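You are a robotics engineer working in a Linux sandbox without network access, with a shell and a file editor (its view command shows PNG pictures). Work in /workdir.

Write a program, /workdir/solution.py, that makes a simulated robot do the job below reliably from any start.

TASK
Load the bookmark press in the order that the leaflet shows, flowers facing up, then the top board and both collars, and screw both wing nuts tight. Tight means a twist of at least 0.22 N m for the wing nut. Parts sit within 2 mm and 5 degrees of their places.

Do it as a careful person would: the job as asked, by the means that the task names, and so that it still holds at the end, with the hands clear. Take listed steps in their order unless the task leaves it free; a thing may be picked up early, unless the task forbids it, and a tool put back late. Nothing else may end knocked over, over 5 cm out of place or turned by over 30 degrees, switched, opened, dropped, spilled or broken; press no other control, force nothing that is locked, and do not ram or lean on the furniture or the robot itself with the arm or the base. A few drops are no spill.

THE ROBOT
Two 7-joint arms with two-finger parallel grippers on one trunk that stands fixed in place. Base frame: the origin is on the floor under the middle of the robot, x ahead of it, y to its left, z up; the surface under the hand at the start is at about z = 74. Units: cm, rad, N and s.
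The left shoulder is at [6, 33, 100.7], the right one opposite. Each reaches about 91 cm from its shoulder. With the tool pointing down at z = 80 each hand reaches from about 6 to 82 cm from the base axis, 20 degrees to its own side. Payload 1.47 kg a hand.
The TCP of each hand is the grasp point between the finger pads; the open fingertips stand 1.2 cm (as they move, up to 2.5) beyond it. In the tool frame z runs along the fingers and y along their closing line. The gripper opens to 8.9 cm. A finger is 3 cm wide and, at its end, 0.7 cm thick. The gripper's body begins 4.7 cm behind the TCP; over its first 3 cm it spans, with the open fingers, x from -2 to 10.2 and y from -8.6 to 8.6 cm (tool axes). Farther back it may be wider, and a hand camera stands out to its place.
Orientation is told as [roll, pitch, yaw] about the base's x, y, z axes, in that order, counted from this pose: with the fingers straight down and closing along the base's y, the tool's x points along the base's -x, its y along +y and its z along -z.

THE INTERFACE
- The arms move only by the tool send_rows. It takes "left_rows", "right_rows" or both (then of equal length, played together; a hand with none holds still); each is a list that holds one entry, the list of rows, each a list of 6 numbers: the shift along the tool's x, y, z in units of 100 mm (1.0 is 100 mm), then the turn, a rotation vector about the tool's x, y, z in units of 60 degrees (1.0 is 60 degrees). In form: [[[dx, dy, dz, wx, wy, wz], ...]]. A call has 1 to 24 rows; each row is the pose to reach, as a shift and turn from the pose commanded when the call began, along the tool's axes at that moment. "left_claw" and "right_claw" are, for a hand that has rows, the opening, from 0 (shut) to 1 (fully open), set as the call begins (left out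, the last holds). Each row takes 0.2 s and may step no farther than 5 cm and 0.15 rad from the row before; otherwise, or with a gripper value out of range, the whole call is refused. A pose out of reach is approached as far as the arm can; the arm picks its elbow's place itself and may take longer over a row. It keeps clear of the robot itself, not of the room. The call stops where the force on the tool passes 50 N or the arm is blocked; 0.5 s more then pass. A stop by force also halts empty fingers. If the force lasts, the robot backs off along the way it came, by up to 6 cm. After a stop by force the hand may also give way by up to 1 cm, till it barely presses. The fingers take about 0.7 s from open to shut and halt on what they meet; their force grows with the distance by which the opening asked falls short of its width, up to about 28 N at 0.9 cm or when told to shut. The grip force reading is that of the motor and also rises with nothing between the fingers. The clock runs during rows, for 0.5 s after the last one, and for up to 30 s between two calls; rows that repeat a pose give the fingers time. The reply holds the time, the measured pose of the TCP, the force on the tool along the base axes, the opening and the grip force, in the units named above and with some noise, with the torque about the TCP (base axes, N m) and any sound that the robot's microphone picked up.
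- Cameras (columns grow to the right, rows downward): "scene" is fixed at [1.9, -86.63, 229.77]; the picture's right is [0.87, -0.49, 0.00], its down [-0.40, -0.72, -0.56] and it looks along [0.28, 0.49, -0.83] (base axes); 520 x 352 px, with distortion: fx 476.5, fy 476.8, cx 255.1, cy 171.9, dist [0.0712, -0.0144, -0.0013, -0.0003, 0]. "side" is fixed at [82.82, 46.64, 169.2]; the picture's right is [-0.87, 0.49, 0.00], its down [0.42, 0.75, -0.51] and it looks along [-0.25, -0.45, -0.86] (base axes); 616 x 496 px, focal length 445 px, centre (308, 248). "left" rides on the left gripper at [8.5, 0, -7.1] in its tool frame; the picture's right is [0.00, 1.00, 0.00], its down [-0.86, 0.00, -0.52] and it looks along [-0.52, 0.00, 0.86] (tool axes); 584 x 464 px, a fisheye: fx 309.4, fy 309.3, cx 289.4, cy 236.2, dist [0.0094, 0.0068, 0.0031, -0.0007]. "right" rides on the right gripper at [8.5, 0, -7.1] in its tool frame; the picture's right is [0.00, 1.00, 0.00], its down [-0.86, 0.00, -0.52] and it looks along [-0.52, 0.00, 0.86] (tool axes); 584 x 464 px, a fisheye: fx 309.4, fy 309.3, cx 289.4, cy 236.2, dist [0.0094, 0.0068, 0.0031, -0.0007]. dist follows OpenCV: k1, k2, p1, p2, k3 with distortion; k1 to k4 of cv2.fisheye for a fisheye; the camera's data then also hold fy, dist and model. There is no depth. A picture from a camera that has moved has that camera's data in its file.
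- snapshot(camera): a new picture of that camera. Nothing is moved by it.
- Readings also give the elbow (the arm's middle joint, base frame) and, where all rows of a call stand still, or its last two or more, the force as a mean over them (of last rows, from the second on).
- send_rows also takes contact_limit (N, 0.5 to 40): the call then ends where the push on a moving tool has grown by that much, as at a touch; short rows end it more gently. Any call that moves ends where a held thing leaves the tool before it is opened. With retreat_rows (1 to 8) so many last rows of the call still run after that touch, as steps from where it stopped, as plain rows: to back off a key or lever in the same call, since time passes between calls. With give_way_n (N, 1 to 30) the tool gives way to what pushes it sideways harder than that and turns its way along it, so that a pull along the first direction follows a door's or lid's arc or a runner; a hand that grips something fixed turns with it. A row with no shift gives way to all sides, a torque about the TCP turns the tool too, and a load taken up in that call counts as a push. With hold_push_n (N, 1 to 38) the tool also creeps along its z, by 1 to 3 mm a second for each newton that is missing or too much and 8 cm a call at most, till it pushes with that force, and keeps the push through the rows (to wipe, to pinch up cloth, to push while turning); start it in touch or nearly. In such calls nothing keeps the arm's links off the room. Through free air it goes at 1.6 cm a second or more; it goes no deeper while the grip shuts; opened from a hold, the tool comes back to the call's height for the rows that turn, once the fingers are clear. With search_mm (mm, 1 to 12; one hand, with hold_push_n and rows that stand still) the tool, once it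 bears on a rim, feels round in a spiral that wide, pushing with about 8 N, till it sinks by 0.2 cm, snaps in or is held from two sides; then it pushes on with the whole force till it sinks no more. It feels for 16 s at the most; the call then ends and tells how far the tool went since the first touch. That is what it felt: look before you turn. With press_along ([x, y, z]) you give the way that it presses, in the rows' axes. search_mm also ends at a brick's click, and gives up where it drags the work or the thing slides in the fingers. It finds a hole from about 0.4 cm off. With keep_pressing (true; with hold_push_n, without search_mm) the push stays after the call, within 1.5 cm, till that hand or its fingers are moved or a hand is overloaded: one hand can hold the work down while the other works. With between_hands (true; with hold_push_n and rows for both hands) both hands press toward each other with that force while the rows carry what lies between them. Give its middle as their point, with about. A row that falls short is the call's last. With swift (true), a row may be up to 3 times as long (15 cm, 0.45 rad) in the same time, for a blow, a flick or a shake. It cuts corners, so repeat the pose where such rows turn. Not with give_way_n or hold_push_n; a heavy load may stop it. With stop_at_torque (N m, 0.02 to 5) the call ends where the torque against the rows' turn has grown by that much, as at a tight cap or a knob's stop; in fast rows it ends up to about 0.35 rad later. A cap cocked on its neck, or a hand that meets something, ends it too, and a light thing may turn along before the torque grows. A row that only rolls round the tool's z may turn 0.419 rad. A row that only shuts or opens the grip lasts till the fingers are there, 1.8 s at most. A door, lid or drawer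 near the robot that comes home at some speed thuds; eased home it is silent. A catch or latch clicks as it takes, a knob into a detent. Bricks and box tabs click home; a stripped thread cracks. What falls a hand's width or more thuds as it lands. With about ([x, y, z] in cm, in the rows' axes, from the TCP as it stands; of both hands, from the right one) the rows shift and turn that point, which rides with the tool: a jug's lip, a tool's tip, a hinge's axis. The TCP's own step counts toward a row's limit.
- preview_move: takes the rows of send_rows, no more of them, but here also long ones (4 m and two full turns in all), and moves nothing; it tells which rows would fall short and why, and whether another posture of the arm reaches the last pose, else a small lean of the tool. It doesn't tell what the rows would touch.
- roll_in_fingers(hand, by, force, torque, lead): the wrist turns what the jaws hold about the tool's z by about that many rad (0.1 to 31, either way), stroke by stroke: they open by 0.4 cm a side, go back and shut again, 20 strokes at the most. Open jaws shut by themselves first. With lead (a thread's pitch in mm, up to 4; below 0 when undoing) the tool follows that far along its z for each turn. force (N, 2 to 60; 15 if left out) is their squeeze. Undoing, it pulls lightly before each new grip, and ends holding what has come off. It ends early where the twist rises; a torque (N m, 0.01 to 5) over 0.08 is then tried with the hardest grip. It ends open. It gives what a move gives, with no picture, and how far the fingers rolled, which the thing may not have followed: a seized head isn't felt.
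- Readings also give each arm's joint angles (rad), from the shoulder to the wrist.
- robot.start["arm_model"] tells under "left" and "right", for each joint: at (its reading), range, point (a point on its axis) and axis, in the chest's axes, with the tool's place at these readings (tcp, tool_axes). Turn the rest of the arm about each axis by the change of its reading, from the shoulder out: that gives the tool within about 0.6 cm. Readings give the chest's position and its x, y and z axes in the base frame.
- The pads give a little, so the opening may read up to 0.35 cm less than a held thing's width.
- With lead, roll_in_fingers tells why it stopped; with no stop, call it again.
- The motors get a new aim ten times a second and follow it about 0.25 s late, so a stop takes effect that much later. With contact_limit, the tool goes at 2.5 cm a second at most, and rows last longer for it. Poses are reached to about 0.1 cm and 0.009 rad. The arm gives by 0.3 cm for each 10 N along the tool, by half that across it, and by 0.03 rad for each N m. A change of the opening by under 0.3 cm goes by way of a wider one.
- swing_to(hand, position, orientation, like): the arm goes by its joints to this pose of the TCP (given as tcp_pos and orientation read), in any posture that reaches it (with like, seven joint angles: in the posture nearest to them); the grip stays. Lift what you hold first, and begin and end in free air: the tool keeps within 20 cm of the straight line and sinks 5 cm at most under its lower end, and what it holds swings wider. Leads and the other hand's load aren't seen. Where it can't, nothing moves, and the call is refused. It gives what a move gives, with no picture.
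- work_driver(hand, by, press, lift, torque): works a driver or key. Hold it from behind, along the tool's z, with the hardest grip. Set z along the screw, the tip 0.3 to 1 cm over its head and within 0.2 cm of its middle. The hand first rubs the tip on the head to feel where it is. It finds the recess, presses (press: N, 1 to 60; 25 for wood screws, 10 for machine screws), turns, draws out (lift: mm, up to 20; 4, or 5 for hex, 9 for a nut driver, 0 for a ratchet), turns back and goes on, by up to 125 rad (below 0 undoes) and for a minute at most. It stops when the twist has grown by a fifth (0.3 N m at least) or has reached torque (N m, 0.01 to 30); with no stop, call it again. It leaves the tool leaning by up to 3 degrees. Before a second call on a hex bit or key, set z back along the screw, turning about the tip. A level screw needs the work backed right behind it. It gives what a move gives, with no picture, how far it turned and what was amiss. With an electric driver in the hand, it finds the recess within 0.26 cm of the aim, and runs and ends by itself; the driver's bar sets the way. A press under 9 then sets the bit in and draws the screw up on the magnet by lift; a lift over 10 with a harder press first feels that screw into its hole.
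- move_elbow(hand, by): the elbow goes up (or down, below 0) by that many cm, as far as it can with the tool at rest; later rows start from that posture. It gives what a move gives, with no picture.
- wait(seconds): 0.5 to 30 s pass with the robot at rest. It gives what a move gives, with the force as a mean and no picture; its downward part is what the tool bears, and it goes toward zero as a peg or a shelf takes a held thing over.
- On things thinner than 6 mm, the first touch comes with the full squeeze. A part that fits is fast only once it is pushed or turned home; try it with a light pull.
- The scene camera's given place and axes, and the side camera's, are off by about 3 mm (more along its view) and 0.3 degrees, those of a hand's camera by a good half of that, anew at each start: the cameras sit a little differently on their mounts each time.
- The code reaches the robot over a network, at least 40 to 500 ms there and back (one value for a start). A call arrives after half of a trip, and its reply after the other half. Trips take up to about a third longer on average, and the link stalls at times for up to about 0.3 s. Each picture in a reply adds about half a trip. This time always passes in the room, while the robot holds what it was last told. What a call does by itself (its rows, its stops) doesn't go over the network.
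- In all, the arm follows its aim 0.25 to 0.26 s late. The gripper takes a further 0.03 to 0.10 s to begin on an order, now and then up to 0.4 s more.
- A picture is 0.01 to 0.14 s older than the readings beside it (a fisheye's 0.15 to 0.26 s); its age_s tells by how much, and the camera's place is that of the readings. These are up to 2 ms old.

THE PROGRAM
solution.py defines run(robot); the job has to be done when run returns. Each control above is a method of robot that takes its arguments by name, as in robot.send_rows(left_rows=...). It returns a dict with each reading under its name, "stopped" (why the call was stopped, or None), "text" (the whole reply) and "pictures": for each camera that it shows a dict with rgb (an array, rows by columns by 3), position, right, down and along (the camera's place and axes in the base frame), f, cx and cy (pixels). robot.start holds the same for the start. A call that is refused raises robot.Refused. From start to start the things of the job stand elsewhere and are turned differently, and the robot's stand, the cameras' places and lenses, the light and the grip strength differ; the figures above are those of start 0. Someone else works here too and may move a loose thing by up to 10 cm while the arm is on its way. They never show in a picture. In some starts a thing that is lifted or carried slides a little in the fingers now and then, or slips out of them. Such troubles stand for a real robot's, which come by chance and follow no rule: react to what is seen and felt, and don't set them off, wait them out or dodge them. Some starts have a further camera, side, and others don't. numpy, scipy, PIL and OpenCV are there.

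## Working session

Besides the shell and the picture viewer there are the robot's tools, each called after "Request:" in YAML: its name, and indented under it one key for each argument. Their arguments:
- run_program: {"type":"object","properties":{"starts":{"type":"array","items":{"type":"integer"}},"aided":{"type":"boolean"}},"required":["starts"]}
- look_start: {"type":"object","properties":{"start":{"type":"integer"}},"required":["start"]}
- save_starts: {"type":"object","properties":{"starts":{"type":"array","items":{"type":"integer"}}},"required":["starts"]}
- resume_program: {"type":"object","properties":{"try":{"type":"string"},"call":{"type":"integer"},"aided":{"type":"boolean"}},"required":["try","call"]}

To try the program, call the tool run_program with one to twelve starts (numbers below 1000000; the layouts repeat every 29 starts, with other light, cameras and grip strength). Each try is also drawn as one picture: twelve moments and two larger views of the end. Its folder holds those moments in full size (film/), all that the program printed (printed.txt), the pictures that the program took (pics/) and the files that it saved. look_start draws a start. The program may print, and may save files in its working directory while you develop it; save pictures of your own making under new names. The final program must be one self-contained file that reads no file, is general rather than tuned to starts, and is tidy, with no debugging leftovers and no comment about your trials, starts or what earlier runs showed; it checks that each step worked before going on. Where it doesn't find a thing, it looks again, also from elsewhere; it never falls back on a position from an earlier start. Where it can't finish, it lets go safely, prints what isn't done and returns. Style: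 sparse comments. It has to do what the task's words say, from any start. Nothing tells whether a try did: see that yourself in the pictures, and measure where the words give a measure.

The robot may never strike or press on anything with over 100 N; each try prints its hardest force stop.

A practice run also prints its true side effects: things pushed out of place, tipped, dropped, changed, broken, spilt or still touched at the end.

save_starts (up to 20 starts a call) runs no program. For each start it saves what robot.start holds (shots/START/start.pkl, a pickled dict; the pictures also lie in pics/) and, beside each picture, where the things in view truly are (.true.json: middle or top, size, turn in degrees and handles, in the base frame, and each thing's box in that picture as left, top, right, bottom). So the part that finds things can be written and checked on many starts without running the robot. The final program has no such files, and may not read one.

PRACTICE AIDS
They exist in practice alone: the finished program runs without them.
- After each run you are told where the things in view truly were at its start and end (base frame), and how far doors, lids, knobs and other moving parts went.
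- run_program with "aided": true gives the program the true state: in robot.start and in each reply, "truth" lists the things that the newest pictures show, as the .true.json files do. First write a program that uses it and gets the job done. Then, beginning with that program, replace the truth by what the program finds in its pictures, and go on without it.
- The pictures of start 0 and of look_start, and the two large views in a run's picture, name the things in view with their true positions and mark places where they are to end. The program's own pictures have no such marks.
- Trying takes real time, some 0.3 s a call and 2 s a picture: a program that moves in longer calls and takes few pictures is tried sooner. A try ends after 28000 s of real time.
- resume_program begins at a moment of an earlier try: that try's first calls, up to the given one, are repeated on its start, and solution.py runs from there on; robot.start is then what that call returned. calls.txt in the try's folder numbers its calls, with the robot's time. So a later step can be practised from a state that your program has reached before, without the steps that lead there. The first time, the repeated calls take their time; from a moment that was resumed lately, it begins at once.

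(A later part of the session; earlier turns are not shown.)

```bash
cd /workdir; sed -n '/fetch nut/,$p' runs/013_start0/log.txt | grep -v -e ' mv .*claw:0.564' -e ' mv l 2 ' | sed 's/{hold_push_n:8 stop_at_torque:0.080 left_claw:0.000}//; s/the commanded pose now.*//' | cut -c1-200 | head -190
```

```text
[207] fetch nut [71.345  8.896 74.   ] left True cost 0 skew 0 [-0.    -0.     2.727]
[208]  mv l 6 [71.3   8.92 81.62] err [-0.05  0.02 -0.11] op 8.87 F [0.3 0.7 0.9] Tz 0.01 {left_claw:1.000}  
[209] seen nut [71.339  8.778 74.004] [-0.006 -0.118  0.004] dyaw -0.025 tilt 0.000 {0:1.000 1:0.600 2:0.857 3:1.000}
[210]  mv l 3 [71.31  8.8  80.05] err [-0.03  0.02  0.02] op 3.41 F [-0.4 -0.1 -0.9] Tz -0.01 {left_claw:0.384}  
[211]  mv l 10 [71.37  8.74 76.8 ] err [ 0.03 -0.04  0.07] op 3.41 F [-0.1  0.4 -0.4] Tz -0.01 {contact_limit:4.000}  
[212]  mv l 4 [71.37  8.74 76.82] err [ 0.02 -0.03  0.07] op 1.49 F [-0.3 -0.1  0. ] Tz -0.02 {left_claw:0.000}  
[213] small nut [-0.052 -0.019  2.815] [-0.068  0.024  2.815] {0:0.909 1:0.714 2:0.429 3:0.857} True
[214]  mv l 4 [71.27  8.75 79.18] err [-0.08 -0.01 -0.09] op 1.49 F [ 0.  -0.1  0.9] Tz -0.02   
[215]  mv l 13 [32.48  3.69 85.62] err [-0.1   0.34  0.21] op 1.49 F [ 0.6  0.1 -0.7] Tz 0.01   
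[216] small nut [-0.068  0.024  2.815] [-0.035  0.022  2.815] {0:1.000 1:1.000 2:0.643 3:0.786} True
[216] tip [ 0.054 -0.053 -0.001] 0.593 1.000
[217]  mv l 15 [37.59 -2.39 84.72] err [ 0.   -0.18  0.11] op 1.49 F [0.3 0.7 0.1] Tz -0.01   
[218] small nut [-0.035  0.022  2.815] [-0.15   0.035  2.814] {0:1.000 1:0.714 2:0.500 3:0.929} True
[219]  mv l 5 [37.71 -2.34 84.11] err [ 0.05 -0.21  0.5 ] op 1.49 F [ 0.1 -0.3 -0.2] Tz 0.01 {contact_limit:3} stopped in row 5 (left hand): the force on the tool changed by as much as was asked; 
[220] nut touch [ 0.035 -0.214 -0.002]
[221]  mv l 23 [37.74 -2.41 84.1 ] err [ 0.06 -0.23 -0.01] op 1.49 F [-0.8 -1.1  3.3] Tz 0.01 {hold_push_n:4 stop_at_torque:0.150}  
[221] nut sunk 0.012 [ 0.075 -0.284 -0.012]
[222]  mv l 23 [37.86 -2.43 84.1 ] err [ 0.17 -0.19  0.1 ] op 1.49 F [ 1.2 -0.2  2.8] Tz -0.02   
[223]  mv l 3 [37.62 -2.25 85.18] err [-0.04 -0.12 -0.23] op 1.49 F [ 0.5  0.8 -0.2] Tz -0.02   
[224]  mv l 13 [32.6   3.22 85.21] err [-0.1  -0.03 -0.2 ] op 1.49 F [ 0.2  0.  -0.2] Tz 0.01   
[225] small nut [-0.15   0.035  2.814] [-0.058  0.043  2.814] {0:1.000 1:1.000 2:0.714 3:0.786} True
[225] tip [-0.03  -0.004 -0.001] 0.725 1.000
[226]  mv l 15 [37.59 -2.25 84.49] err [ 0.03 -0.06 -0.12] op 1.49 F [0.  0.1 1.3] Tz 0.00   
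[227] small nut [-0.058  0.043  2.814] [-0.104  0.038  2.814] {0:1.000 1:0.857 2:0.857 3:0.857} True
[228]  mv l 5 [37.62 -2.18 83.87] err [ 0.02 -0.02  0.26] op 1.49 F [-0.3  0.1  0.6] Tz 0.00 {contact_limit:3} stopped in row 5 (left hand): the force on the tool changed by as much as was asked; 
[229] nut touch [ 0.021 -0.022 -0.241]
[230]  mv l 23 [37.52 -2.28 83.8 ] err [-0.08 -0.12 -0.07] op 1.49 F [-2.  -2.5  2.5] Tz 0.03 {hold_push_n:4 stop_at_torque:0.150}  
[230] nut sunk 0.311 [-0.079 -0.122 -0.311]
[232] nutfit [37.551 -2.269 80.987] [-0.085 -0.045  2.703] dyaw -0.015 zfree 81.241 {0:0.950 1:1.000 2:0.929 3:0.714}
[232] lidyaw 17.941 [45.979  0.455 78.308] {0:0.542 1:0.571 2:0.474 4:0.083}
[234]  mv l 24 [37.57 -2.28 83.8 ] err [ 0.01 -0.03 -0.06] op 1.49 F [-2.6  0.7  8.3] Tz 0.02   
[234] STROKE 0 turned 3.145 z 80.937 grip z 2.863
[236] nutfit [37.496 -2.321 80.938] [-0.079  0.044  2.582] dyaw -0.000 zfree 81.246 {0:0.900 1:1.000 2:0.857 3:0.714}
[236] lidyaw 17.788 [45.927  0.43  78.305] {0:0.417 1:0.500 2:0.526 4:0.250}
[238]  mv l 24 [37.66 -2.24 83.73] err [ 0.18  0.09 -0.07] op 1.49 F [-0.2  5.   9.2] Tz 0.01   
[238] STROKE 1 turned 3.138 z 80.888 grip z 2.842
[240] nutfit [37.537 -2.341 80.89 ] [0.028 0.126 2.531] dyaw 0.035 zfree 81.186 {0:0.925 1:1.000 2:0.786 3:0.857}
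[240] lidyaw 17.793 [45.955  0.398 78.305] {0:0.455 1:0.429 2:0.474 4:0.333}
[242]  mv l 24 [37.65 -2.26 83.68] err [ 0.13  0.07 -0.09] op 1.48 F [-1.5  3.5  8.6] Tz 0.05   
[242] STROKE 2 turned 3.140 z 80.840 grip z 2.840
[244] nutfit [37.545 -2.372 80.841] [0.033 0.124 2.529] dyaw -0.000 zfree 81.140 {0:0.975 1:1.000 2:0.786 3:0.643}
[244] lidyaw 17.714 [45.963  0.381 78.305] {0:0.391 1:0.357 2:0.737 4:0.250}
[246]  mv l 24 [37.61 -2.3  83.58] err [ 0.07  0.06 -0.13] op 1.48 F [0.5 3.8 8.3] Tz 0.05   
[246] STROKE 3 turned 3.142 z 80.791 grip z 2.789
[248] nutfit [37.56  -2.391 80.793] [0.065 0.078 2.467] dyaw 0.003 zfree 81.063 {0:1.000 1:1.000 2:0.929 3:0.786}
[248] lidyaw 17.811 [45.975  0.373 78.304] {0:0.435 1:0.429 2:0.778 4:0.250}
[250]  mv l 24 [37.68 -2.31 83.52] err [ 0.14  0.1  -0.12] op 1.45 F [-0.4  3.6  7. ] Tz 0.05   
[250] STROKE 4 turned 3.133 z 80.743 grip z 2.777
[252] nutfit [37.54  -2.443 80.744] [-0.037  0.067  2.486] dyaw 0.013 zfree 81.016 {0:1.000 1:1.000 2:0.500 3:1.000}
[252] lidyaw 17.814 [45.954  0.325 78.302] {0:0.435 1:0.429 2:0.722 4:0.250}
[254]  mv l 24 [37.71 -2.38 83.47] err [ 0.19  0.07 -0.13] op 1.49 F [1.1 4.4 8.3] Tz 0.02   
[254] STROKE 5 turned 3.137 z 80.694 grip z 2.776
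[256] nutfit [37.551 -2.49  80.696] [0.07  0.119 2.475] dyaw 0.030 zfree 80.980 {0:0.950 1:1.000 2:0.857 3:0.857}
[256] lidyaw 17.918 [45.911  0.283 78.304] {0:0.348 1:0.500 2:0.833 4:0.250}
[258]  mv l 24 [37.71 -2.4  83.41] err [ 0.18  0.1  -0.15] op 1.50 F [1.5 3.7 7.6] Tz 0.02   
[258] STROKE 6 turned 3.136 z 80.646 grip z 2.764
[260] nutfit [37.592 -2.529 80.647] [0.154 0.094 2.503] dyaw 0.027 zfree 80.908 {0:0.975 1:1.000 2:0.714 3:0.786}
[260] lidyaw 17.890 [45.958  0.253 78.303] {0:0.348 1:0.500 2:0.632 4:0.250}
[262]  mv l 24 [37.67 -2.42 83.35] err [ 0.11  0.11 -0.15] op 1.48 F [0.7 4.2 9. ] Tz 0.00   
[262] STROKE 7 turned 3.138 z 80.597 grip z 2.753
[264] nutfit [37.56  -2.565 80.599] [0.084 0.062 2.411] dyaw 0.021 zfree 80.895 {0:0.875 1:1.000 2:0.857 3:0.929}
[264] lidyaw 17.752 [45.916  0.228 78.302] {0:0.348 1:0.286 2:0.526 4:0.167}
[266]  mv l 24 [37.63 -2.41 83.31] err [ 0.11  0.14 -0.15] op 1.48 F [1.  4.5 7.3] Tz 0.05   
[266] STROKE 8 turned 3.136 z 80.549 grip z 2.761
[268] nutfit [37.505 -2.547 80.55 ] [0.034 0.052 2.49 ] dyaw 0.019 zfree 80.725 {0:0.975 1:1.000 2:0.929 3:0.571}
[268] lidyaw 18.082 [45.871  0.227 78.307] {0:0.435 1:0.500 2:0.526 4:0.333}
[270]  mv l 24 [37.62 -2.45 83.25] err [ 0.13  0.1  -0.16] op 1.47 F [0.6 4.1 7.6] Tz 0.05   
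[270] STROKE 9 turned 3.140 z 80.500 grip z 2.750
[272] nutfit [37.519 -2.578 80.502] [0.021 0.055 2.438] dyaw -0.001 zfree 80.768 {0:1.000 1:1.000 2:0.500 3:0.643}
[272] lidyaw 17.671 [45.814  0.176 78.302] {0:0.391 1:0.308 2:0.421 4:0.333}
[274]  mv l 24 [37.63 -2.44 83.22] err [ 0.14  0.14 -0.15] op 1.49 F [3.4 5.9 8.1] Tz 0.06   
[274] STROKE 10 turned 3.136 z 80.452 grip z 2.768
[276] nutfit [37.526 -2.653 80.453] [0.066 0.047 2.416] dyaw 0.063 zfree 80.702 {0:0.950 1:1.000 2:0.571 3:0.857}
[276] lidyaw 17.359 [45.86   0.147 78.302] {0:0.273 1:0.385 2:0.474 4:0.167}
[278]  mv l 24 [37.45 -2.68 83.29] err [-0.06 -0.02 -0.03] op 1.46 F [ 0.2 -1.1 -1. ] Tz -0.05  stopped in row 5 (left hand): the torque grew by the amount asked; the commanded pose is now the measure
[278] STROKE 11 turned 0.141 z 80.451 grip z 2.839
[280] nutfit [37.396 -2.525 80.451] [0.108 0.28  2.927] dyaw 0.066 zfree 80.685 {0:0.500 1:0.800 2:0.000 3:0.214}
[280] lidyaw 18.714 [45.781  0.281 78.3  ] {0:0.920 1:1.000 4:0.250}
[282]  mv l 24 [37.46 -2.63 83.28] err [ 0.05 -0.07 -0.05] op 1.45 F [2.1 1.9 0.1] Tz 0.07  stopped in row 1 (left hand): the torque grew by the amount asked; the commanded pose is now the measured on
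[282] STROKE 12 turned -0.003 z 80.451 grip z 2.829
[283] torque [0.05 0.   0.04] [1.6 2.4 0.7]
[286] nutfit [37.442 -2.53  80.452] [0.002 0.125 2.839] dyaw -0.003 zfree 80.670 {0:0.325 1:0.700 2:0.286 3:0.643}
[286] lidyaw 17.682 [46.117  0.002 78.303] {0:0.955 1:1.000 4:0.167}
[288]  mv l 4 [37.46 -2.61 83.29] err [ 0.01 -0.06 -0.03] op 1.45 F [-0.6  0.4  1. ] Tz 0.00 {left_claw:0.000}  
[289]  mv l 9 [37.62 -2.6  82.98] err [ 0.17 -0.04 -0.33] op 1.45 F [-5.6  4.7 24.6] Tz 0.10 {hold_push_n:25}  
[291] TIGHT 0 tw -2.527 T [0.21 0.12 0.06] [-5.5  4.7 25.3] z 82.980 op 1.450 lid 18.089
[293] nutfit [37.557 -2.521 80.451] [-0.014  0.094  1.978] dyaw 0.083 zfree 80.286 {0:0.300 1:0.000 2:1.000 3:0.357}
[293] lidyaw 17.861 [46.08   0.003 78.302] {0:1.000 1:1.000 4:0.167}
[295]  mv l 4 [37.55 -2.58 82.42] err [-0.   -0.04  0.  ] op 1.93 F [0.9 0.7 0.1] Tz 0.01 {left_claw:0.000}  
[296]  mv l 5 [37.69 -2.6  81.96] err [ 0.14 -0.05 -0.46] op 1.97 F [-3.   3.4 22.4] Tz 0.22 {hold_push_n:25}  
[298] TIGHT 1 tw -2.511 T [0.2  0.1  0.23] [-4.   4.2 22.6] z 81.960 op 1.970 lid 17.626
[300] nutfit [37.728 -2.601 80.453] [0.022 0.02  1.287] dyaw -0.011 zfree 80.666 {0:0.950 1:0.600 2:0.214 3:0.500}
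[300] lidyaw 17.870 [46.099  0.003 78.302] {0:1.000 1:1.000 4:0.083}
[302]  mv l 4 [37.8  -2.6  83.12] err [ 0.05  0.   -0.16] op 1.46 F [-0.1  0.9 -1.4] Tz 0.00 {left_claw:0.000}  
[303]  mv l 5 [37.84 -2.64 82.95] err [ 0.08 -0.04 -0.29] op 1.42 F [-5.1  4.4 24.4] Tz 0.09 {hold_push_n:25}  
[305] TIGHT 2 tw -2.535 T [0.16 0.12 0.09] [-5.3  4.9 24.9] z 82.950 op 1.420 lid 18.028
[307] nutfit [37.718 -2.629 80.454] [ 0.078 -0.02   1.937] dyaw -0.081 zfree 80.657 {0:0.900 1:0.700 2:0.357 3:0.571}
[307] lidyaw 17.764 [46.082 -0.014 78.301] {0:0.944 1:1.000 4:0.083}
[309]  mv l 4 [37.79 -2.63 83.42] err [ 0.05 -0.01  0.06] op 1.44 F [ 0.5 -1.   0. ] Tz -0.05 {left_claw:0.000}  
[310]  mv l 5 [37.8  -2.66 83.29] err [ 0.05 -0.04 -0.08] op 1.44 F [-5.8  2.1 25.5] Tz 0.26 {hold_push_n:25}  
[312] TIGHT 3 tw -2.603 T [-0.06  0.01  0.15] [-5.4  2.5 25. ] z 83.290 op 1.440 lid 16.461
[314] nutfit [37.709 -2.571 80.455] [0.083 0.078 1.995] dyaw 0.080 zfree 80.691 {0:0.875 1:1.000 2:0.714 3:0.214}
[314] lidyaw 17.761 [46.094  0.005 78.302] {0:1.000 1:1.000 4:0.000}
[316]  mv l 4 [37.77 -2.63 82.48] err [ 0.05 -0.03  0.01] op 1.89 F [0.  2.3 0.5] Tz 0.08 {left_claw:0.000}  
[317]  mv l 5 [37.88 -2.68 81.98] err [ 0.15 -0.08 -0.49] op 1.96 F [-1.5  4.7 20.6] Tz 0.16 {hold_push_n:25}  
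[319] TIGHT 4 tw -2.516 T [0.16 0.19 0.14] [-1.8  5.3 20.8] z 81.980 op 1.960 lid 16.330
[321] nutfit [37.827 -2.66  80.457] [0.009 0.048 1.264] dyaw 0.056 zfree 80.669 {0:0.925 1:1.000 2:0.714 3:0.429}
[321] lidyaw 15.830 [46.284 -0.328 78.302] {0:1.000 1:1.000 4:0.083}
[323]  mv l 4 [37.9  -2.64 81.99] err [0.07 0.03 0.27] op 1.87 F [-0.3  0.9  7.4] Tz 0.01 {left_claw:0.000}  
[324]  mv l 5 [37.95 -2.77 81.98] err [ 0.1  -0.11  0.19] op 1.87 F [-6.1  2.  25.1] Tz 0.30 {hold_push_n:25}  
[326] TIGHT 5 tw -2.514 T [0.14 0.14 0.29] [-4.9  2.5 25.2] z 81.980 op 1.870 lid 15.748
[328] nutfit [37.752 -2.593 80.458] [0.299 0.145 1.29 ] dyaw 0.085 zfree 80.677 {0:0.925 1:1.000 2:0.929 3:0.786}
[328] lidyaw 15.906 [46.234 -0.28  78.301] {0:0.941 1:1.000 4:0.000}
[330]  mv l 4 [38.03 -2.69 81.99] err [ 0.21 -0.06  0.25] op 1.94 F [0.6 2.5 9.8] Tz 0.00 {left_claw:0.000}  
[331]  mv l 5 [38.04 -2.73 81.97] err [ 0.17 -0.08  0.17] op 1.82 F [-4.2  2.6 25.2] Tz 0.22 {hold_push_n:25}  
[333] TIGHT 6 tw -2.518 T [0.19 0.22 0.23] [-5.2  3.  25.4] z 81.970 op 1.820 lid 15.692
[335] nutfit [37.73  -2.576 80.459] [0.423 0.111 1.297] dyaw 0.085 zfree 80.709 {0:0.825 1:1.000 2:1.000 3:0.786}
[335] lidyaw 15.792 [46.216 -0.267 78.301] {0:0.938 1:1.000 4:0.250}
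[337]  mv l 4 [38.06 -2.69 81.98] err [ 0.   -0.08  0.23] op 1.93 F [-1.1  0.8  9.4] Tz -0.10 {left_claw:0.000}  
[338]  mv l 5 [38.05 -2.72 81.96] err [-0.01 -0.09  0.15] op 1.93 F [-5.6  3.  24.6] Tz 0.27 {hold_push_n:25}  
[340] TIGHT 7 tw -2.520 T [0.16 0.17 0.26] [-5.   2.8 24.3] z 81.960 op 1.930 lid 15.717
[342] nutfit [37.761 -2.593 80.461] [0.361 0.151 1.277] dyaw 0.071 zfree 80.694 {0:0.850 1:1.000 2:1.000 3:0.643}
[342] lidyaw 15.962 [46.242 -0.26  78.301] {0:0.941 1:1.000 4:0.167}
[344]  mv l 4 [38.04 -2.72 82.01] err [ 0.21 -0.08  0.26] op 1.98 F [0.8 0.9 8.9] Tz -0.02 {left_claw:0.000}  
[345]  mv l 5 [38.03 -2.77 81.98] err [ 0.15 -0.11  0.17] op 1.96 F [-6.4  2.6 25.7] Tz 0.30 {hold_push_n:25}  
[347] TIGHT 8 tw -2.516 T [0.15 0.17 0.29] [-4.9  2.9 25.3] z 81.980 op 1.960 lid 15.648
[349] nutfit [37.748 -2.606 80.462] [0.371 0.116 1.275] dyaw 0.066 zfree 80.692 {0:0.850 1:1.000 2:0.929 3:0.500}
[349] lidyaw 15.977 [46.234 -0.278 78.301] {0:1.000 1:1.000 4:0.083}
[351]  mv l 4 [37.94 -2.71 81.99] err [ 0.15 -0.06  0.24] op 2.01 F [-2.3  4.1  7.4] Tz 0.00 {left_claw:0.000}  
[352]  mv l 5 [37.95 -2.73 81.97] err [ 0.12 -0.07  0.16] op 2.01 F [-2.7  4.3 22.4] Tz 0.23 {hold_push_n:25}  
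[354] TIGHT 9 tw -2.517 T [0.19 0.19 0.23] [-3.3  4.6 23.1] z 81.970 op 2.010 lid 15.581
[356] nutfit [37.728 -2.609 80.464] [0.285 0.126 1.276] dyaw 0.066 zfree 80.687 {0:0.950 1:1.000 2:0.714 3:0.429}
[356] lidyaw 15.949 [46.217 -0.278 78.3  ] {0:1.000 1:1.000 4:0.250}
[358]  mv l 4 [37.97 -2.73 82.01] err [ 0.19 -0.09  0.27] op 1.97 F [-0.8  1.2  8.8] Tz 0.00 {left_claw:0.000}  
[359]  mv l 5 [37.99 -2.77 81.98] err [ 0.16 -0.1   0.17] op 1.97 F [-5.3  2.5 25.7] Tz 0.26 {hold_push_n:25}  
[361] TIGHT 10 tw -2.516 T [0.12 0.17 0.27] [-5.1  2.2 24.7] z 81.980 op 1.970 lid 15.813
[363] nutfit [37.753 -2.631 80.465] [0.336 0.141 1.266] dyaw 0.078 zfree 80.721 {0:0.800 1:1.000 2:1.000 3:0.714}
[363] lidyaw 15.783 [46.245 -0.293 78.3  ] {0:0.882 1:1.000 4:0.083}
[365]  mv l 4 [38.   -2.74 82.  ] err [-0.07 -0.07  0.27] op 1.89 F [-1.1  1.6  9.9] Tz 0.02 {left_claw:0.000}  
[366]  mv l 5 [38.04 -2.79 81.98] err [-0.01 -0.1   0.18] op 1.88 F [-5.4  2.4 23.9] Tz 0.24 {hold_push_n:25}  
[368] TIGHT 11 tw -2.516 T [0.19 0.13 0.26] [-3.9  2.7 24.7] z 81.980 op 1.880 lid 14.427
[370] nutfit [37.766 -2.609 80.466] [0.374 0.128 1.261] dyaw 0.087 zfree 80.706 {0:0.875 1:1.000 2:0.929 3:0.643}
[370] lidyaw 15.919 [46.257 -0.268 78.301] {0:0.933 1:1.000 4:0.167}
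[372]  mv l 4 [37.91 -2.76 82.  ] err [ 0.09 -0.1   0.26] op 1.92 F [-1.8  3.   8.2] Tz -0.04 {left_claw:0.000}  
[373]  mv l 5 [37.93 -2.77 81.98] err [ 0.09 -0.09  0.18] op 1.87 F [-4.9  3.9 25.6] Tz 0.27 {hold_push_n:25}  
[375] TIGHT 12 tw -2.515 T [0.08 0.1  0.28] [-3.9  2.3 25.7] z 81.980 op 1.870 lid 14.188
[377] nutfit [37.752 -2.632 80.468] [0.141 0.171 1.273] dyaw 0.070 zfree 80.693 {0:0.900 1:1.000 2:0.714 3:0.571}
[377] lidyaw 15.878 [46.246 -0.3   78.3  ] {0:0.938 1:1.000 4:0.250}
[379]  mv l 4 [37.85 -2.8  81.96] err [ 0.07 -0.12  0.22] op 1.94 F [-0.8  0.5 10.5] Tz -0.05 {left_claw:0.000}  
[380]  mv l 5 [37.88 -2.8  81.95] err [ 0.08 -0.09  0.16] op 1.96 F [-5.3  4.1 24.4] Tz 0.25 {hold_push_n:25}  
[382] TIGHT 13 tw -2.514 T [0.13 0.1  0.21] [-5.1  3.3 24.5] z 81.950 op 1.960 lid 14.104
[384] nutfit [37.769 -2.668 80.469] [0.134 0.176 1.272] dyaw 0.075 zfree 80.690 {0:0.950 1:1.000 2:0.786 3:0.643}
[384] lidyaw 15.876 [46.26  -0.312 78.301] {0:0.938 1:1.000 4:0.000}
[386]  mv l 4 [37.89 -2.76 81.97] err [ 0.09 -0.04  0.23] op 1.96 F [-0.9  0.3  8.4] Tz -0.07 {left_claw:0.000}  
[387]  mv l 5 [37.94 -2.77 81.95] err [ 0.12 -0.04  0.15] op 1.95 F [-4.3  5.2 25.6] Tz 0.26 {hold_push_n:25}  
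[389] TIGHT 14 tw -2.520 T [0.07 0.15 0.26] [-3.9  3.9 25.5] z 81.950 op 1.950 lid 14.202
[391] nutfit [37.76  -2.694 80.471] [0.148 0.113 1.27 ] dyaw 0.076 zfree 80.681 {0:0.900 1:1.000 2:0.929 3:0.571}
[391] lidyaw 15.675 [46.25  -0.339 78.302] {0:0.938 1:1.000 4:0.083}
[393]  mv l 4 [37.95 -2.78 81.99] err [ 0.16 -0.05  0.25] op 2.01 F [ 0.5  0.8 11.1] Tz -0.04 {left_claw:0.000}  
[394]  mv l 5 [37.95 -2.8  81.97] err [ 0.12 -0.06  0.17] op 2.01 F [-4.6  2.5 25. ] Tz 0.24 {hold_push_n:25}  
[396] TIGHT 15 tw -2.515 T [0.09 0.16 0.28] [-6.   3.8 24.2] z 81.970 op 2.010 lid 14.348
[398] nutfit [37.771 -2.694 80.472] [0.192 0.182 1.25 ] dyaw 0.073 zfree 80.701 {0:0.925 1:1.000 2:0.786 3:0.429}
[398] lidyaw 15.605 [46.264 -0.332 78.303] {0:0.938 1:1.000 4:0.083}
[400]  mv l 4 [37.96 -2.87 81.99] err [ 0.14 -0.12  0.27] op 1.96 F [-1.7  0.8  9.6] Tz 0.00 {left_claw:0.000}  
[401]  mv l 5 [37.99 -2.86 81.97] err [ 0.14 -0.08  0.18] op 1.96 F [-5.6  3.1 26.7] Tz 0.30 {hold_push_n:25}  
[403] TIGHT 16 tw -2.519 T [-0.05  0.21  0.26] [-6.3  1.5 26.6] z 81.960 op 1.960 lid 16.115
[405] nutfit [37.764 -2.754 80.474] [0.236 0.114 1.277] dyaw 0.070 zfree 80.695 {0:0.900 1:0.900 2:0.857 3:0.500}
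[405] lidyaw 16.077 [46.248 -0.364 78.302] {0:0.938 1:1.000 4:0.167}
[407]  mv l 4 [38.   -2.83 81.99] err [ 0.18 -0.05  0.23] op 1.92 F [ 0.  -0.2  7.4] Tz -0.01 {left_claw:0.000}  
[408]  mv l 5 [38.02 -2.86 81.97] err [ 0.16 -0.07  0.15] op 1.89 F [-5.5  3.8 24.2] Tz 0.25 {hold_push_n:25}  
[410] TIGHT 17 tw -2.516 T [0.08 0.16 0.26] [-6.4  4.  24.4] z 81.970 op 1.890 lid 14.498
[412] nutfit [37.775 -2.741 80.475] [0.241 0.126 1.286] dyaw 0.090 zfree 80.683 {0:0.925 1:0.900 2:1.000 3:0.643}
[412] lidyaw 15.542 [46.27  -0.366 78.303] {0:0.938 1:1.000 4:0.083}
[414]  mv l 4 [38.07 -2.84 81.99] err [ 0.24 -0.06  0.24] op 1.93 F [-1.8  1.2  9.5] Tz -0.01 {left_claw:0.000}  
[415]  mv l 5 [38.09 -2.89 81.97] err [ 0.2  -0.1   0.16] op 1.80 F [-5.8  3.4 25.4] Tz 0.29 {hold_push_n:25}  
[417] TIGHT 18 tw -2.518 T [0.01 0.21 0.29] [-4.7  2.5 24.8] z 81.970 op 1.800 lid 16.018
[419] nutfit [37.802 -2.756 80.477] [0.211 0.074 1.264] dyaw 0.072 zfree 80.694 {0:0.925 1:0.900 2:0.643 3:0.357}
[419] lidyaw 15.506 [46.293 -0.375 78.302] {0:0.750 1:1.000 4:0.083}
[421]  mv l 4 [38.06 -2.96 82.  ] err [ 0.21 -0.18  0.25] op 1.92 F [0.1 2.  0.4] Tz 0.00 {left_claw:0.000} stopped in row 1 (left hand): the held thing left the tool; the commanded pose is now the me
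[422]  mv l 5 [38.08 -3.02 82.  ] err [ 0.17 -0.19  0.  ] op 1.87 F [-6.5  7.1 25.3] Tz 0.25 {hold_push_n:25}  
[424] TIGHT 19 tw -2.516 T [0.2  0.15 0.27] [-6.7  6.1 25.3] z 82.000 op 1.870 lid 16.546
[426] nutfit [37.822 -2.881 80.478] [0.341 0.182 1.261] dyaw 0.034 zfree 80.692 {0:0.725 1:0.500 2:0.429 3:0.143}
[426] lidyaw 16.212 [46.285 -0.459 78.302] {0:0.824 1:1.000 4:0.000}
[428]  mv l 4 [38.1  -3.08 82.  ] err [-0.03 -0.14  0.26] op 1.95 F [-1.4  2.2  9. ] Tz -0.03 {left_claw:0.000}  
[429]  mv l 5 [38.14 -3.13 81.94] err [ 0.02 -0.16  0.14] op 1.90 F [-3.9  2.4 23.7] Tz 0.23 {hold_push_n:25}  
[431] TIGHT 20 tw -2.522 T [0.06 0.16 0.22] [-4.2  3.5 24.1] z 81.940 op 1.900 lid 16.745
[433] nutfit [37.825 -2.928 80.479] [0.335 0.152 1.26 ] dyaw 0.052 zfree 80.685 {0:0.825 1:0.800 2:0.571 3:0.286}
[433] lidyaw 16.554 [46.286 -0.471 78.302] {0:0.941 1:1.000 4:0.000}
[435]  mv l 4 [38.06 -3.08 81.99] err [ 0.17 -0.11  0.23] op 1.97 F [-2.3  1.6  8.3] Tz -0.01 {left_claw:0.000}  
[436]  mv l 5 [38.08 -3.1  81.97] err [ 0.15 -0.1   0.15] op 1.97 F [-4.7  1.5 26.3] Tz 0.25 {hold_push_n:25}  
```

```bash
cd /workdir; for s in 8 17; do echo == $s; sed -n '/fetch collar/,$p' runs/013_start$s/log.txt | sed 's/the commanded pose.*//' | cut -c1-210 | head -42; done; echo; grep -e ' mv ' runs/013_start0/log.txt | head -150 | awk '$4>8' | cut -c1-100 | head -60
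```

```text
== 8
[215] fetch collar [60.496 -9.246 74.   ] left True cost 0 skew 0.000 [0.    0.    2.672]
[216]  mv l 7 [53.83 -7.99 82.98] err [-6.67  1.26  1.31] op 8.89 F [-0.1 -0.2 -0.4] Tz 0.04 {left_claw:1.000}  
[217] seen collar [60.403 -9.304 74.002] [-0.092 -0.058  0.002] dyaw 0.000 tilt 0.000 {0:1.000 1:1.000}
[218]  mv l 7 [54.05 -7.93 82.92] err [-6.35  1.37  4.05] op 4.01 F [-0.1 -0.3  0.1] Tz 0.02 {left_claw:0.451}  
[219]  mv l 24 [54.36 -7.88 82.72] err [-6.04  1.42  6.05] op 4.01 F [-0.4 -0.5  0.3] Tz -0.01 {contact_limit:4.000}  
[220]  mv l 4 [54.36 -7.87 82.73] err [0.   0.01 0.01] op 0.01 F [ 0.4  0.  -0.5] Tz -0.02 {left_claw:0.000}  
[221]  mv l 4 [54.36 -7.87 82.73] err [0.   0.01 0.01] op 4.01 F [0.2 0.2 0.5] Tz -0.02 {left_claw:0.451}  
[222]  mv l 3 [54.58 -7.86 82.73] err [-5.82  1.44  1.06] op 4.01 F [ 0.5  0.1 -0.9] Tz -0.01   
[222] fetch collar [60.403 -9.304 74.002] left True cost 0 skew 0.000 [0.    0.    2.672]
[223]  mv l 3 [54.66 -7.82 82.72] err [-5.74  1.48  1.05] op 8.88 F [-0.7 -1.   0.4] Tz -0.01 {left_claw:1.000}  
[224] seen collar [60.459 -9.365 74.004] [ 0.056 -0.061  0.003] dyaw 0.000 tilt 0.000 {0:1.000 1:1.000}
[225]  mv l 6 [54.78 -7.79 82.65] err [-5.68  1.58  3.77] op 3.94 F [ 0.   0.5 -0.6] Tz 0.00 {left_claw:0.451}  
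[226]  mv l 22 [54.77 -7.77 82.54] err [-5.69  1.6   5.86] op 3.94 F [-0.2 -0.5  0. ] Tz 0.01 {contact_limit:4.000}  
[227]  mv l 4 [54.87 -7.74 82.53] err [ 0.1   0.03 -0.01] op 0.01 F [-0.3  0.  -0.6] Tz 0.01 {left_claw:0.000}  
[228]  mv l 4 [54.87 -7.74 82.53] err [ 0.07  0.02 -0.01] op 4.01 F [-0.3  0.8  0.6] Tz 0.01 {left_claw:0.451}  
[229]  mv l 3 [54.96 -7.71 82.52] err [-5.5   1.66  0.84] op 4.01 F [ 0.  -0.5 -0.2] Tz 0.00   
[229] fetch collar [60.459 -9.365 74.004] left True cost 0 skew 0.000 [0.    0.    2.672]
[230]  mv l 3 [55.19 -7.65 82.52] err [-5.27  1.72  0.84] op 8.87 F [ 0.2 -0.9  0.4] Tz 0.00 {left_claw:1.000}  
[231] seen collar [60.48  -9.327 74.004] [ 0.02   0.039 -0.   ] dyaw 0.000 tilt 0.000 {0:1.000 1:1.000}
[232]  mv l 6 [55.63 -7.59 82.26] err [-4.85  1.74  3.38] op 3.96 F [ 1.   0.  -0.6] Tz 0.01 {left_claw:0.451}  
[233]  mv l 20 [55.94 -7.47 81.9 ] err [-4.54  1.86  5.22] op 3.96 F [ 0.3 -0.7 -0.2] Tz 0.01 {contact_limit:4.000}  
[234]  mv l 4 [55.94 -7.47 81.89] err [ 0.    0.   -0.01] op 0.00 F [0.1 0.1 0.3] Tz -0.04 {left_claw:0.000}  
[235]  mv l 4 [55.94 -7.47 81.89] err [ 0.    0.   -0.01] op 4.01 F [-0.2  0.3  0. ] Tz -0.04 {left_claw:0.451}  
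[236]  mv l 3 [55.94 -7.47 81.89] err [-4.54  1.86  0.21] op 4.01 F [-0.2  0.3 -0.2] Tz 0.02   
[236] fetch collar [60.48  -9.327 74.004] left True cost 0 skew 0.000 [0.    0.    2.672]
[237]  mv l 3 [55.94 -7.47 81.89] err [-4.54  1.86  0.21] op 8.84 F [ 0.1 -0.7 -0.6] Tz 0.05 {left_claw:1.000}  
[238] seen collar [60.471 -9.338 74.005] [-0.009 -0.012  0.   ] dyaw 0.000 tilt 0.000 {0:1.000 1:1.000}
[239]  mv l 5 [56.01 -7.48 81.81] err [-4.46  1.86  2.93] op 3.98 F [-0.4  0.2 -0.2] Tz 0.01 {left_claw:0.451}  
[240]  mv l 19 [56.08 -7.45 81.72] err [-4.39  1.89  5.04] op 3.98 F [-0.1 -0.2 -0.5] Tz 0.00 {contact_limit:4.000}  
[241]  mv l 4 [56.08 -7.45 81.71] err [ 0.    0.   -0.01] op 0.02 F [-0.6  0.   0.2] Tz -0.04 {left_claw:0.000}  
[242]  mv l 4 [56.08 -7.45 81.71] err [ 0.    0.   -0.01] op 3.99 F [-0.5 -0.4  0.5] Tz -0.02 {left_claw:0.451}  
[243]  mv l 3 [56.08 -7.45 81.71] err [-4.39  1.89  0.03] op 3.99 F [ 0.1  0.6 -0.3] Tz -0.03   
[243] fetch collar [60.471 -9.338 74.005] left True cost 0 skew 0.000 [0.    0.    2.672]
[244]  mv l 3 [56.1  -7.48 81.78] err [-4.37  1.86  0.1 ] op 8.86 F [1.5 0.5 0.8] Tz 0.01 {left_claw:1.000}  
[245] seen collar [60.5   -9.324 74.004] [ 0.029  0.015 -0.   ] dyaw 0.000 tilt 0.000 {0:1.000 1:1.000}
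[246]  mv l 5 [56.1  -7.47 81.7 ] err [-4.4   1.85  2.82] op 4.00 F [ 0.7 -0.6 -0.2] Tz 0.05 {left_claw:0.451}  
[247]  mv l 19 [56.39 -7.41 81.4 ] err [-4.11  1.91  4.72] op 4.00 F [ 0.6  0.1 -0.2] Tz 0.01 {contact_limit:4.000}  
[248]  mv l 4 [56.39 -7.41 81.4 ] err [0. 0. 0.] op 0.00 F [-0.8 -0.6  0.3] Tz -0.01 {left_claw:0.000}  
[249]  mv l 4 [56.39 -7.41 81.4 ] err [0. 0. 0.] op 4.00 F [-0.3 -0.2 -0.7] Tz 0.00 {left_claw:0.451}  
[250]  mv l 3 [56.39 -7.41 81.4 ] err [-4.11  1.91 -0.28] op 4.00 F [-0.2 -0.3  0.2] Tz 0.02   
[250] fetch collar [60.5   -9.324 74.004] left True cost 0 skew 0.000 [0.    0.    2.672]
[251]  mv l 3 [56.39 -7.41 81.4 ] err [-4.11  1.91 -0.28] op 8.88 F [ 0.7 -0.1  0.5] Tz -0.01 {left_claw:1.000}  
== 17
[298] fetch collar [64.584 -6.129 74.   ] left True cost 0 skew 0.000 [0.    0.    2.672]
[299]  mv l 7 [64.81 -5.99 81.86] err [0.23 0.14 0.19] op 8.86 F [ 0.3 -0.4  0.1] Tz 0.02 {left_claw:1.000}  
[300] seen collar [64.535 -6.167 73.999] [-0.049 -0.038 -0.001] dyaw -0.000 tilt 0.000 {0:1.000 1:1.000}
[301]  mv l 3 [64.77 -6.1  79.1 ] err [0.24 0.07 0.23] op 3.93 F [ 0.3 -0.3 -0.5] Tz -0.01 {left_claw:0.451}  
[302]  mv l 7 [64.67 -6.24 76.7 ] err [ 0.14 -0.07  0.03] op 3.93 F [-0.3 -0.3  0.6] Tz 0.02 {contact_limit:4.000}  
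[303]  mv l 4 [64.65 -6.26 76.67] err [ 0.08 -0.07 -0.01] op 1.83 F [ 1.3  0.3 -0.5] Tz -0.01 {left_claw:0.000}  
[304] small collar [-0.159 -0.024  2.671] [-0.209  0.06   2.67 ] {0:1.000 1:0.929} True
[305]  mv l 4 [64.56 -6.28 79.19] err [-0.03 -0.08  0.01] op 1.83 F [-0.1  0.4 -0.3] Tz -0.01   
[306]  mv l 10 [48.67 17.17 85.  ] err [-0.01  0.28 -0.27] op 1.83 F [ 0.   0.  -0.2] Tz 0.01   
[307] small collar [-0.209  0.06   2.67 ] [-0.222  0.055  2.67 ] {0:1.000 1:1.000} True
[307] tip [ 0.007 -0.001 -0.001] 0.633 0.900
[308]  mv l 7 [55.6  14.14 84.23] err [-0.11 -0.08 -0.24] op 1.83 F [-0.7  0.3  0.7] Tz 0.00   
[309] small collar [-0.222  0.055  2.67 ] [-0.185  0.043  2.67 ] {0:1.000 1:1.000} True
[310]  mv l 9 [55.64 14.21 83.9 ] err [-0.04 -0.01  1.83] op 1.83 F [-0.2  0.1  0.4] Tz 0.01 {contact_limit:3} stopped in row 5 (left hand): the force on the tool changed by as much as was asked; 
[311] collar caught [-0.025 -0.013 -0.049]
[312]  mv l 3 [55.36 14.78 82.05] err [-0.31  0.56 -1.85] op 1.83 F [-2.1 -1.6  3.2] Tz -0.02 {hold_push_n:3 search_mm:2.500}  
[312] searched [-0.315  0.557 -1.919] time_s: 532.8left_tcp_pos: [55.36, 14.78, 82.05]left_orientation: [0.003, 0.006, 2.793]left_ft_force: [-2.1, -1.6, 3.2]left_mean force: [-0.5, -0.35, 2.29]left_wrist_torque
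[313]  mv l 2 [55.45 14.89 82.09] err [0.09 0.11 0.02] op 1.83 F [-0.3 -2.2  0.7] Tz -0.02 {contact_limit:3}  
[313] collar z [-0.225  0.667  0.021]
[314]  mv l 4 [55.47 14.93 82.07] err [ 0.09  0.12 -0.  ] op 3.97 F [-0.6  0.8 -0.3] Tz -0.02 {left_claw:0.451}  
[315]  mv l 2 [55.48 14.68 86.24] err [ 0.08 -0.16  0.17] op 3.97 F [ 0.5 -0.9  0. ] Tz -0.01   
[316] collar landed [0.007 0.026 0.   ] {0:0.250 1:0.643}
[316] fetch collar [34.848  3.077 74.   ] left True cost 0 skew 0.000 [0.    0.    2.672]
[317]  mv l 7 [35.32  3.56 81.6 ] err [ 0.47  0.48 -0.07] op 8.88 F [ 0.   0.5 -0.9] Tz 0.01 {left_claw:1.000}  
[318] seen collar [34.809  3.064 74.   ] [-0.039 -0.013  0.   ] dyaw 0.000 tilt 0.000 {0:0.969 1:1.000}
[319]  mv l 3 [34.58  2.78 78.87] err [-0.23 -0.28 -0.  ] op 3.98 F [0.6 0.3 0.2] Tz 0.00 {left_claw:0.451}  
[320]  mv l 7 [34.54  2.71 76.59] err [-0.27 -0.35 -0.08] op 3.98 F [ 0.9 -0.4  0.3] Tz -0.02 {contact_limit:4.000}  
[321]  mv l 4 [34.53  2.72 76.58] err [-0.21  0.01 -0.07] op 1.93 F [ 0.2 -0.5  0. ] Tz 0.00 {left_claw:0.000}  
[322] small collar [-0.05  -0.446  2.579] [-0.009 -0.442  2.579] {0:0.263 1:0.100} False
[324]  mv l 4 [34.54  2.79 79.08] err [-0.15  0.08 -0.05] op 1.93 F [ 0.1 -0.7 -0.5] Tz 0.01   
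[325]  mv l 6 [48.33 16.84 85.07] err [-0.03  0.37 -0.11] op 1.93 F [-0.2  1.1 -1. ] Tz 0.02   
[326] small collar [-0.05  -0.446  2.579] [-0.048 -0.376  2.579] {0:0.368 1:0.091} False
[327] restage [47. 18. 74.]
[328]  mv l 3 [46.71 17.27 78.45] err [-0.22 -0.29 -0.13] op 1.93 F [ 0.4  0.2 -0.2] Tz 0.00   
[329]  mv l 2 [46.91 17.33 78.03] err [-0.02 -0.23 -0.05] op 1.93 F [-0.2  0.2  0.3] Tz 0.03   
[330]  mv l 5 [46.87 17.43 76.6 ] err [-0.06 -0.13  0.12] op 1.93 F [-0.7  0.3 -0.5] Tz 0.01 {contact_limit:3}  
[331]  mv l 4 [46.87 17.43 76.6 ] err [-0.05 -0.1   0.09] op 3.41 F [-0.4  0.6 -0.5] Tz -0.01 {left_claw:0.387}  
[332]  mv l 3 [46.8  17.45 80.57] err [-0.1  -0.05  0.04] op 3.41 F [-0.2 -0.2 -0.2] Tz 0.01   
[332] fetch collar [47. 18. 74.] left True cost 0 skew 0.000 [0.    0.    2.672]
[333]  mv l 5 [46.9  17.92 81.65] err [-0.1  -0.08 -0.02] op 8.88 F [ 0.5 -0.1  0.8] Tz 0.00 {left_claw:1.000}  
[334] seen collar [46.895 17.358 74.   ] [-0.105 -0.642 -0.   ] dyaw -0.524 tilt 0.000 {0:0.969 1:1.000}
[334] fetch collar [46.895 17.358 74.   ] left True cost 0 skew 0.000 [0.    0.    2.672]

[11]  mv l 18 [50.27 29.51 92.02] err [-0.08  0.13  0.02] op 8.85 F [ 0.5 -0.7  0.6] Tz -0.04   
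[13]  mv l 16 [50.37 29.43 88.01] err [0.02 0.05 0.01] op 8.85 F [-0.2  0.2 -0.7] Tz 0.00   
[15]  mv l 16 [50.35 29.43 92.01] err [-0.    0.05  0.01] op 8.85 F [-0.2  0.5 -0.4] Tz 0.05   
[17]  mv l 12 [ 27.03  46.04 102.  ] err [0.03 0.04 0.  ] op 8.85 F [-0.4 -0.4  0.6] Tz -0.01   
[26]  mv r 17 [ 51.2  -30.31  91.99] err [ 0.15 -0.08 -0.01] op 8.87 F [-0.4  0.3  0.3] Tz 0.00   
[28]  mv r 16 [ 51.11 -30.21  88.01] err [0.06 0.02 0.01] op 8.87 F [ 0.8 -0.4  0.8] Tz 0.02   
[30]  mv r 16 [ 51.17 -30.18  92.09] err [0.12 0.05 0.09] op 8.87 F [ 1.1 -0.7 -0.1] Tz 0.00   
[32]  mv r 24 [ 65.99 -27.86  82.8 ] err [-0.01  0.   -0.05] op 8.87 F [ 0.2  0.4 -0.4] Tz 0.00 {rig
[40]  mv r 19 [45.92  0.49 84.1 ] err [ 0.05 -0.15  0.04] op 5.20 F [0.  0.3 0.2] Tz 0.00   
[42]  mv r 9 [45.88  0.65 81.65] err [-0.04  0.01  0.01] op 5.20 F [-0.2  0.   0.4] Tz -0.04 {contac
[44]  mv r 11 [45.95  0.66 77.9 ] err [ 0.04  0.02 -0.02] op 5.20 F [ 0.1 -0.6  0. ] Tz -0.02 {conta
[48]  mv r 14 [ 50.96 -30.25  81.91] err [-0.1   0.08 -0.18] op 8.87 F [ 0.  -0.6 -0.4] Tz 0.00 {rig
[55]  mv r 19 [45.67  0.77 84.22] err [-0.07  0.18  0.09] op 5.20 F [ 0.1 -0.6  0.9] Tz 0.01   
[57]  mv r 9 [45.78  0.59 81.75] err [-0.03 -0.04  0.  ] op 5.20 F [ 0.   0.2 -0.4] Tz 0.03 {contact
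[59]  mv r 10 [45.72  0.55 78.49] err [-0.08 -0.07  0.04] op 5.20 F [-0.3  0.9  0. ] Tz -0.01 {conta
[63]  mv r 14 [ 59.16 -29.09  81.92] err [ 0.01 -0.1  -0.17] op 8.88 F [-0.6  0.1 -0.2] Tz -0.03 {ri
[70]  mv r 19 [45.74  0.56 83.98] err [-0.03  0.01 -0.11] op 5.19 F [ 0.4 -0.3 -0.1] Tz 0.02   
[74]  mv r 9 [45.82  0.61 78.84] err [0.02 0.02 0.03] op 5.19 F [ 0.  -0.2  0.1] Tz 0.00 {contact_li
[78]  mv r 13 [ 27.06 -45.81 101.84] err [ 0.06  0.19 -0.16] op 8.86 F [0.6 0.1 0.2] Tz -0.02   
[79]  mv l 11 [58.22 27.99 82.08] err [-0.25 -0.06 -0.02] op 8.85 F [0.1 0.  0.4] Tz 0.00 {left_claw
[86]  mv l 14 [46.01  0.68 84.18] err [0.12 0.06 0.13] op 5.21 F [-0.2 -0.9 -0.6] Tz 0.00   
[88]  mv l 9 [45.94  0.59 81.69] err [ 0.02 -0.03  0.03] op 5.21 F [-0.1  0.1 -0.6] Tz 0.00 {contact
[94]  mv l 9 [50.25 29.34 82.11] err [-0.13 -0.08  0.02] op 8.91 F [ 0.3 -0.8 -0.3] Tz -0.01 {left_c
[101]  mv l 14 [45.89  0.72 84.08] err [ 0.02  0.1  -0.  ] op 5.15 F [0.9 0.6 1. ] Tz 0.01   
[109]  mv l 13 [ 26.92  45.97 101.93] err [-0.08 -0.03 -0.07] op 8.91 F [-0.5  0.2  0.6] Tz -0.01   
[117]  mv r 19 [45.94  0.56 84.04] err [ 0.07 -0.04 -0.06] op 5.24 F [ 0.7 -0.2  0. ] Tz -0.04   
[125]  mv r 13 [ 26.71 -45.91 102.11] err [-0.29  0.09  0.11] op 8.87 F [ 0.4 -0.6 -0.6] Tz 0.01   
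[126]  mv l 12 [66.69 26.67 82.17] err [ 0.13 -0.05  0.08] op 8.91 F [-0.5  0.7  1.1] Tz -0.02 {left
[133]  mv l 14 [45.79  0.45 84.08] err [-0.05 -0.13 -0.05] op 5.20 F [ 0.  -0.9 -0.3] Tz -0.01   
[141]  mv l 10 [74.55 25.5  82.63] err [-0.04  0.15 -0.05] op 8.89 F [-0.4 -1.5  0.4] Tz 0.02 {left_
[148]  mv l 15 [45.73  0.6  84.7 ] err [-0.04  0.04  0.03] op 5.19 F [-0.8  0.8 -0.9] Tz 0.01   
[157]  mv l 10 [60.89 -2.78 81.44] err [ 0.02 -0.19 -0.23] op 8.89 F [-0.1 -0.2  0.3] Tz 0.02 {left_
[164]  mv l 10 [32.7   3.51 85.34] err [ 0.06  0.14 -0.05] op 1.97 F [ 0.   0.3 -0.5] Tz -0.03   
[168]  mv l 9 [37.61 -2.15 82.19] err [-0.    0.12 -0.  ] op 1.97 F [0.9 0.5 0.1] Tz 0.01 {contact_l
[173]  mv l 16 [87.69 27.32 81.85] err [ 0.14 -0.02 -0.13] op 8.87 F [ 0.2  0.5 -0.5] Tz 0.00 {left_
[193]  mv l 9 [71.04 27.07 81.65] err [ 0.04  0.07 -0.02] op 8.84 F [ 0.1 -0.1 -0.1] Tz -0.01 {left_
[204]  mv l 9 [54.18  3.52 82.1 ] err [-0.02  0.03  0.04] op 1.84 F [-0.6  0.2 -0.1] Tz 0.03 {contac
[211]  mv l 10 [71.37  8.74 76.8 ] err [ 0.03 -0.04  0.07] op 3.41 F [-0.1  0.4 -0.4] Tz -0.01 {cont
[215]  mv l 13 [32.48  3.69 85.62] err [-0.1   0.34  0.21] op 1.49 F [ 0.6  0.1 -0.7] Tz 0.01   
[217]  mv l 15 [37.59 -2.39 84.72] err [ 0.   -0.18  0.11] op 1.49 F [0.3 0.7 0.1] Tz -0.01   
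[221]  mv l 23 [37.74 -2.41 84.1 ] err [ 0.06 -0.23 -0.01] op 1.49 F [-0.8 -1.1  3.3] Tz 0.01 {hold_
[222]  mv l 23 [37.86 -2.43 84.1 ] err [ 0.17 -0.19  0.1 ] op 1.49 F [ 1.2 -0.2  2.8] Tz -0.02   
[224]  mv l 13 [32.6   3.22 85.21] err [-0.1  -0.03 -0.2 ] op 1.49 F [ 0.2  0.  -0.2] Tz 0.01   
[226]  mv l 15 [37.59 -2.25 84.49] err [ 0.03 -0.06 -0.12] op 1.49 F [0.  0.1 1.3] Tz 0.00   
[230]  mv l 23 [37.52 -2.28 83.8 ] err [-0.08 -0.12 -0.07] op 1.49 F [-2.  -2.5  2.5] Tz 0.03 {hold_
[231]  mv l 11 [37.64 -2.25 83.69] err [ 0.06 -0.06 -0.03] op 4.97 F [0.8 1.3 0.7] Tz 0.00 {left_cla
```

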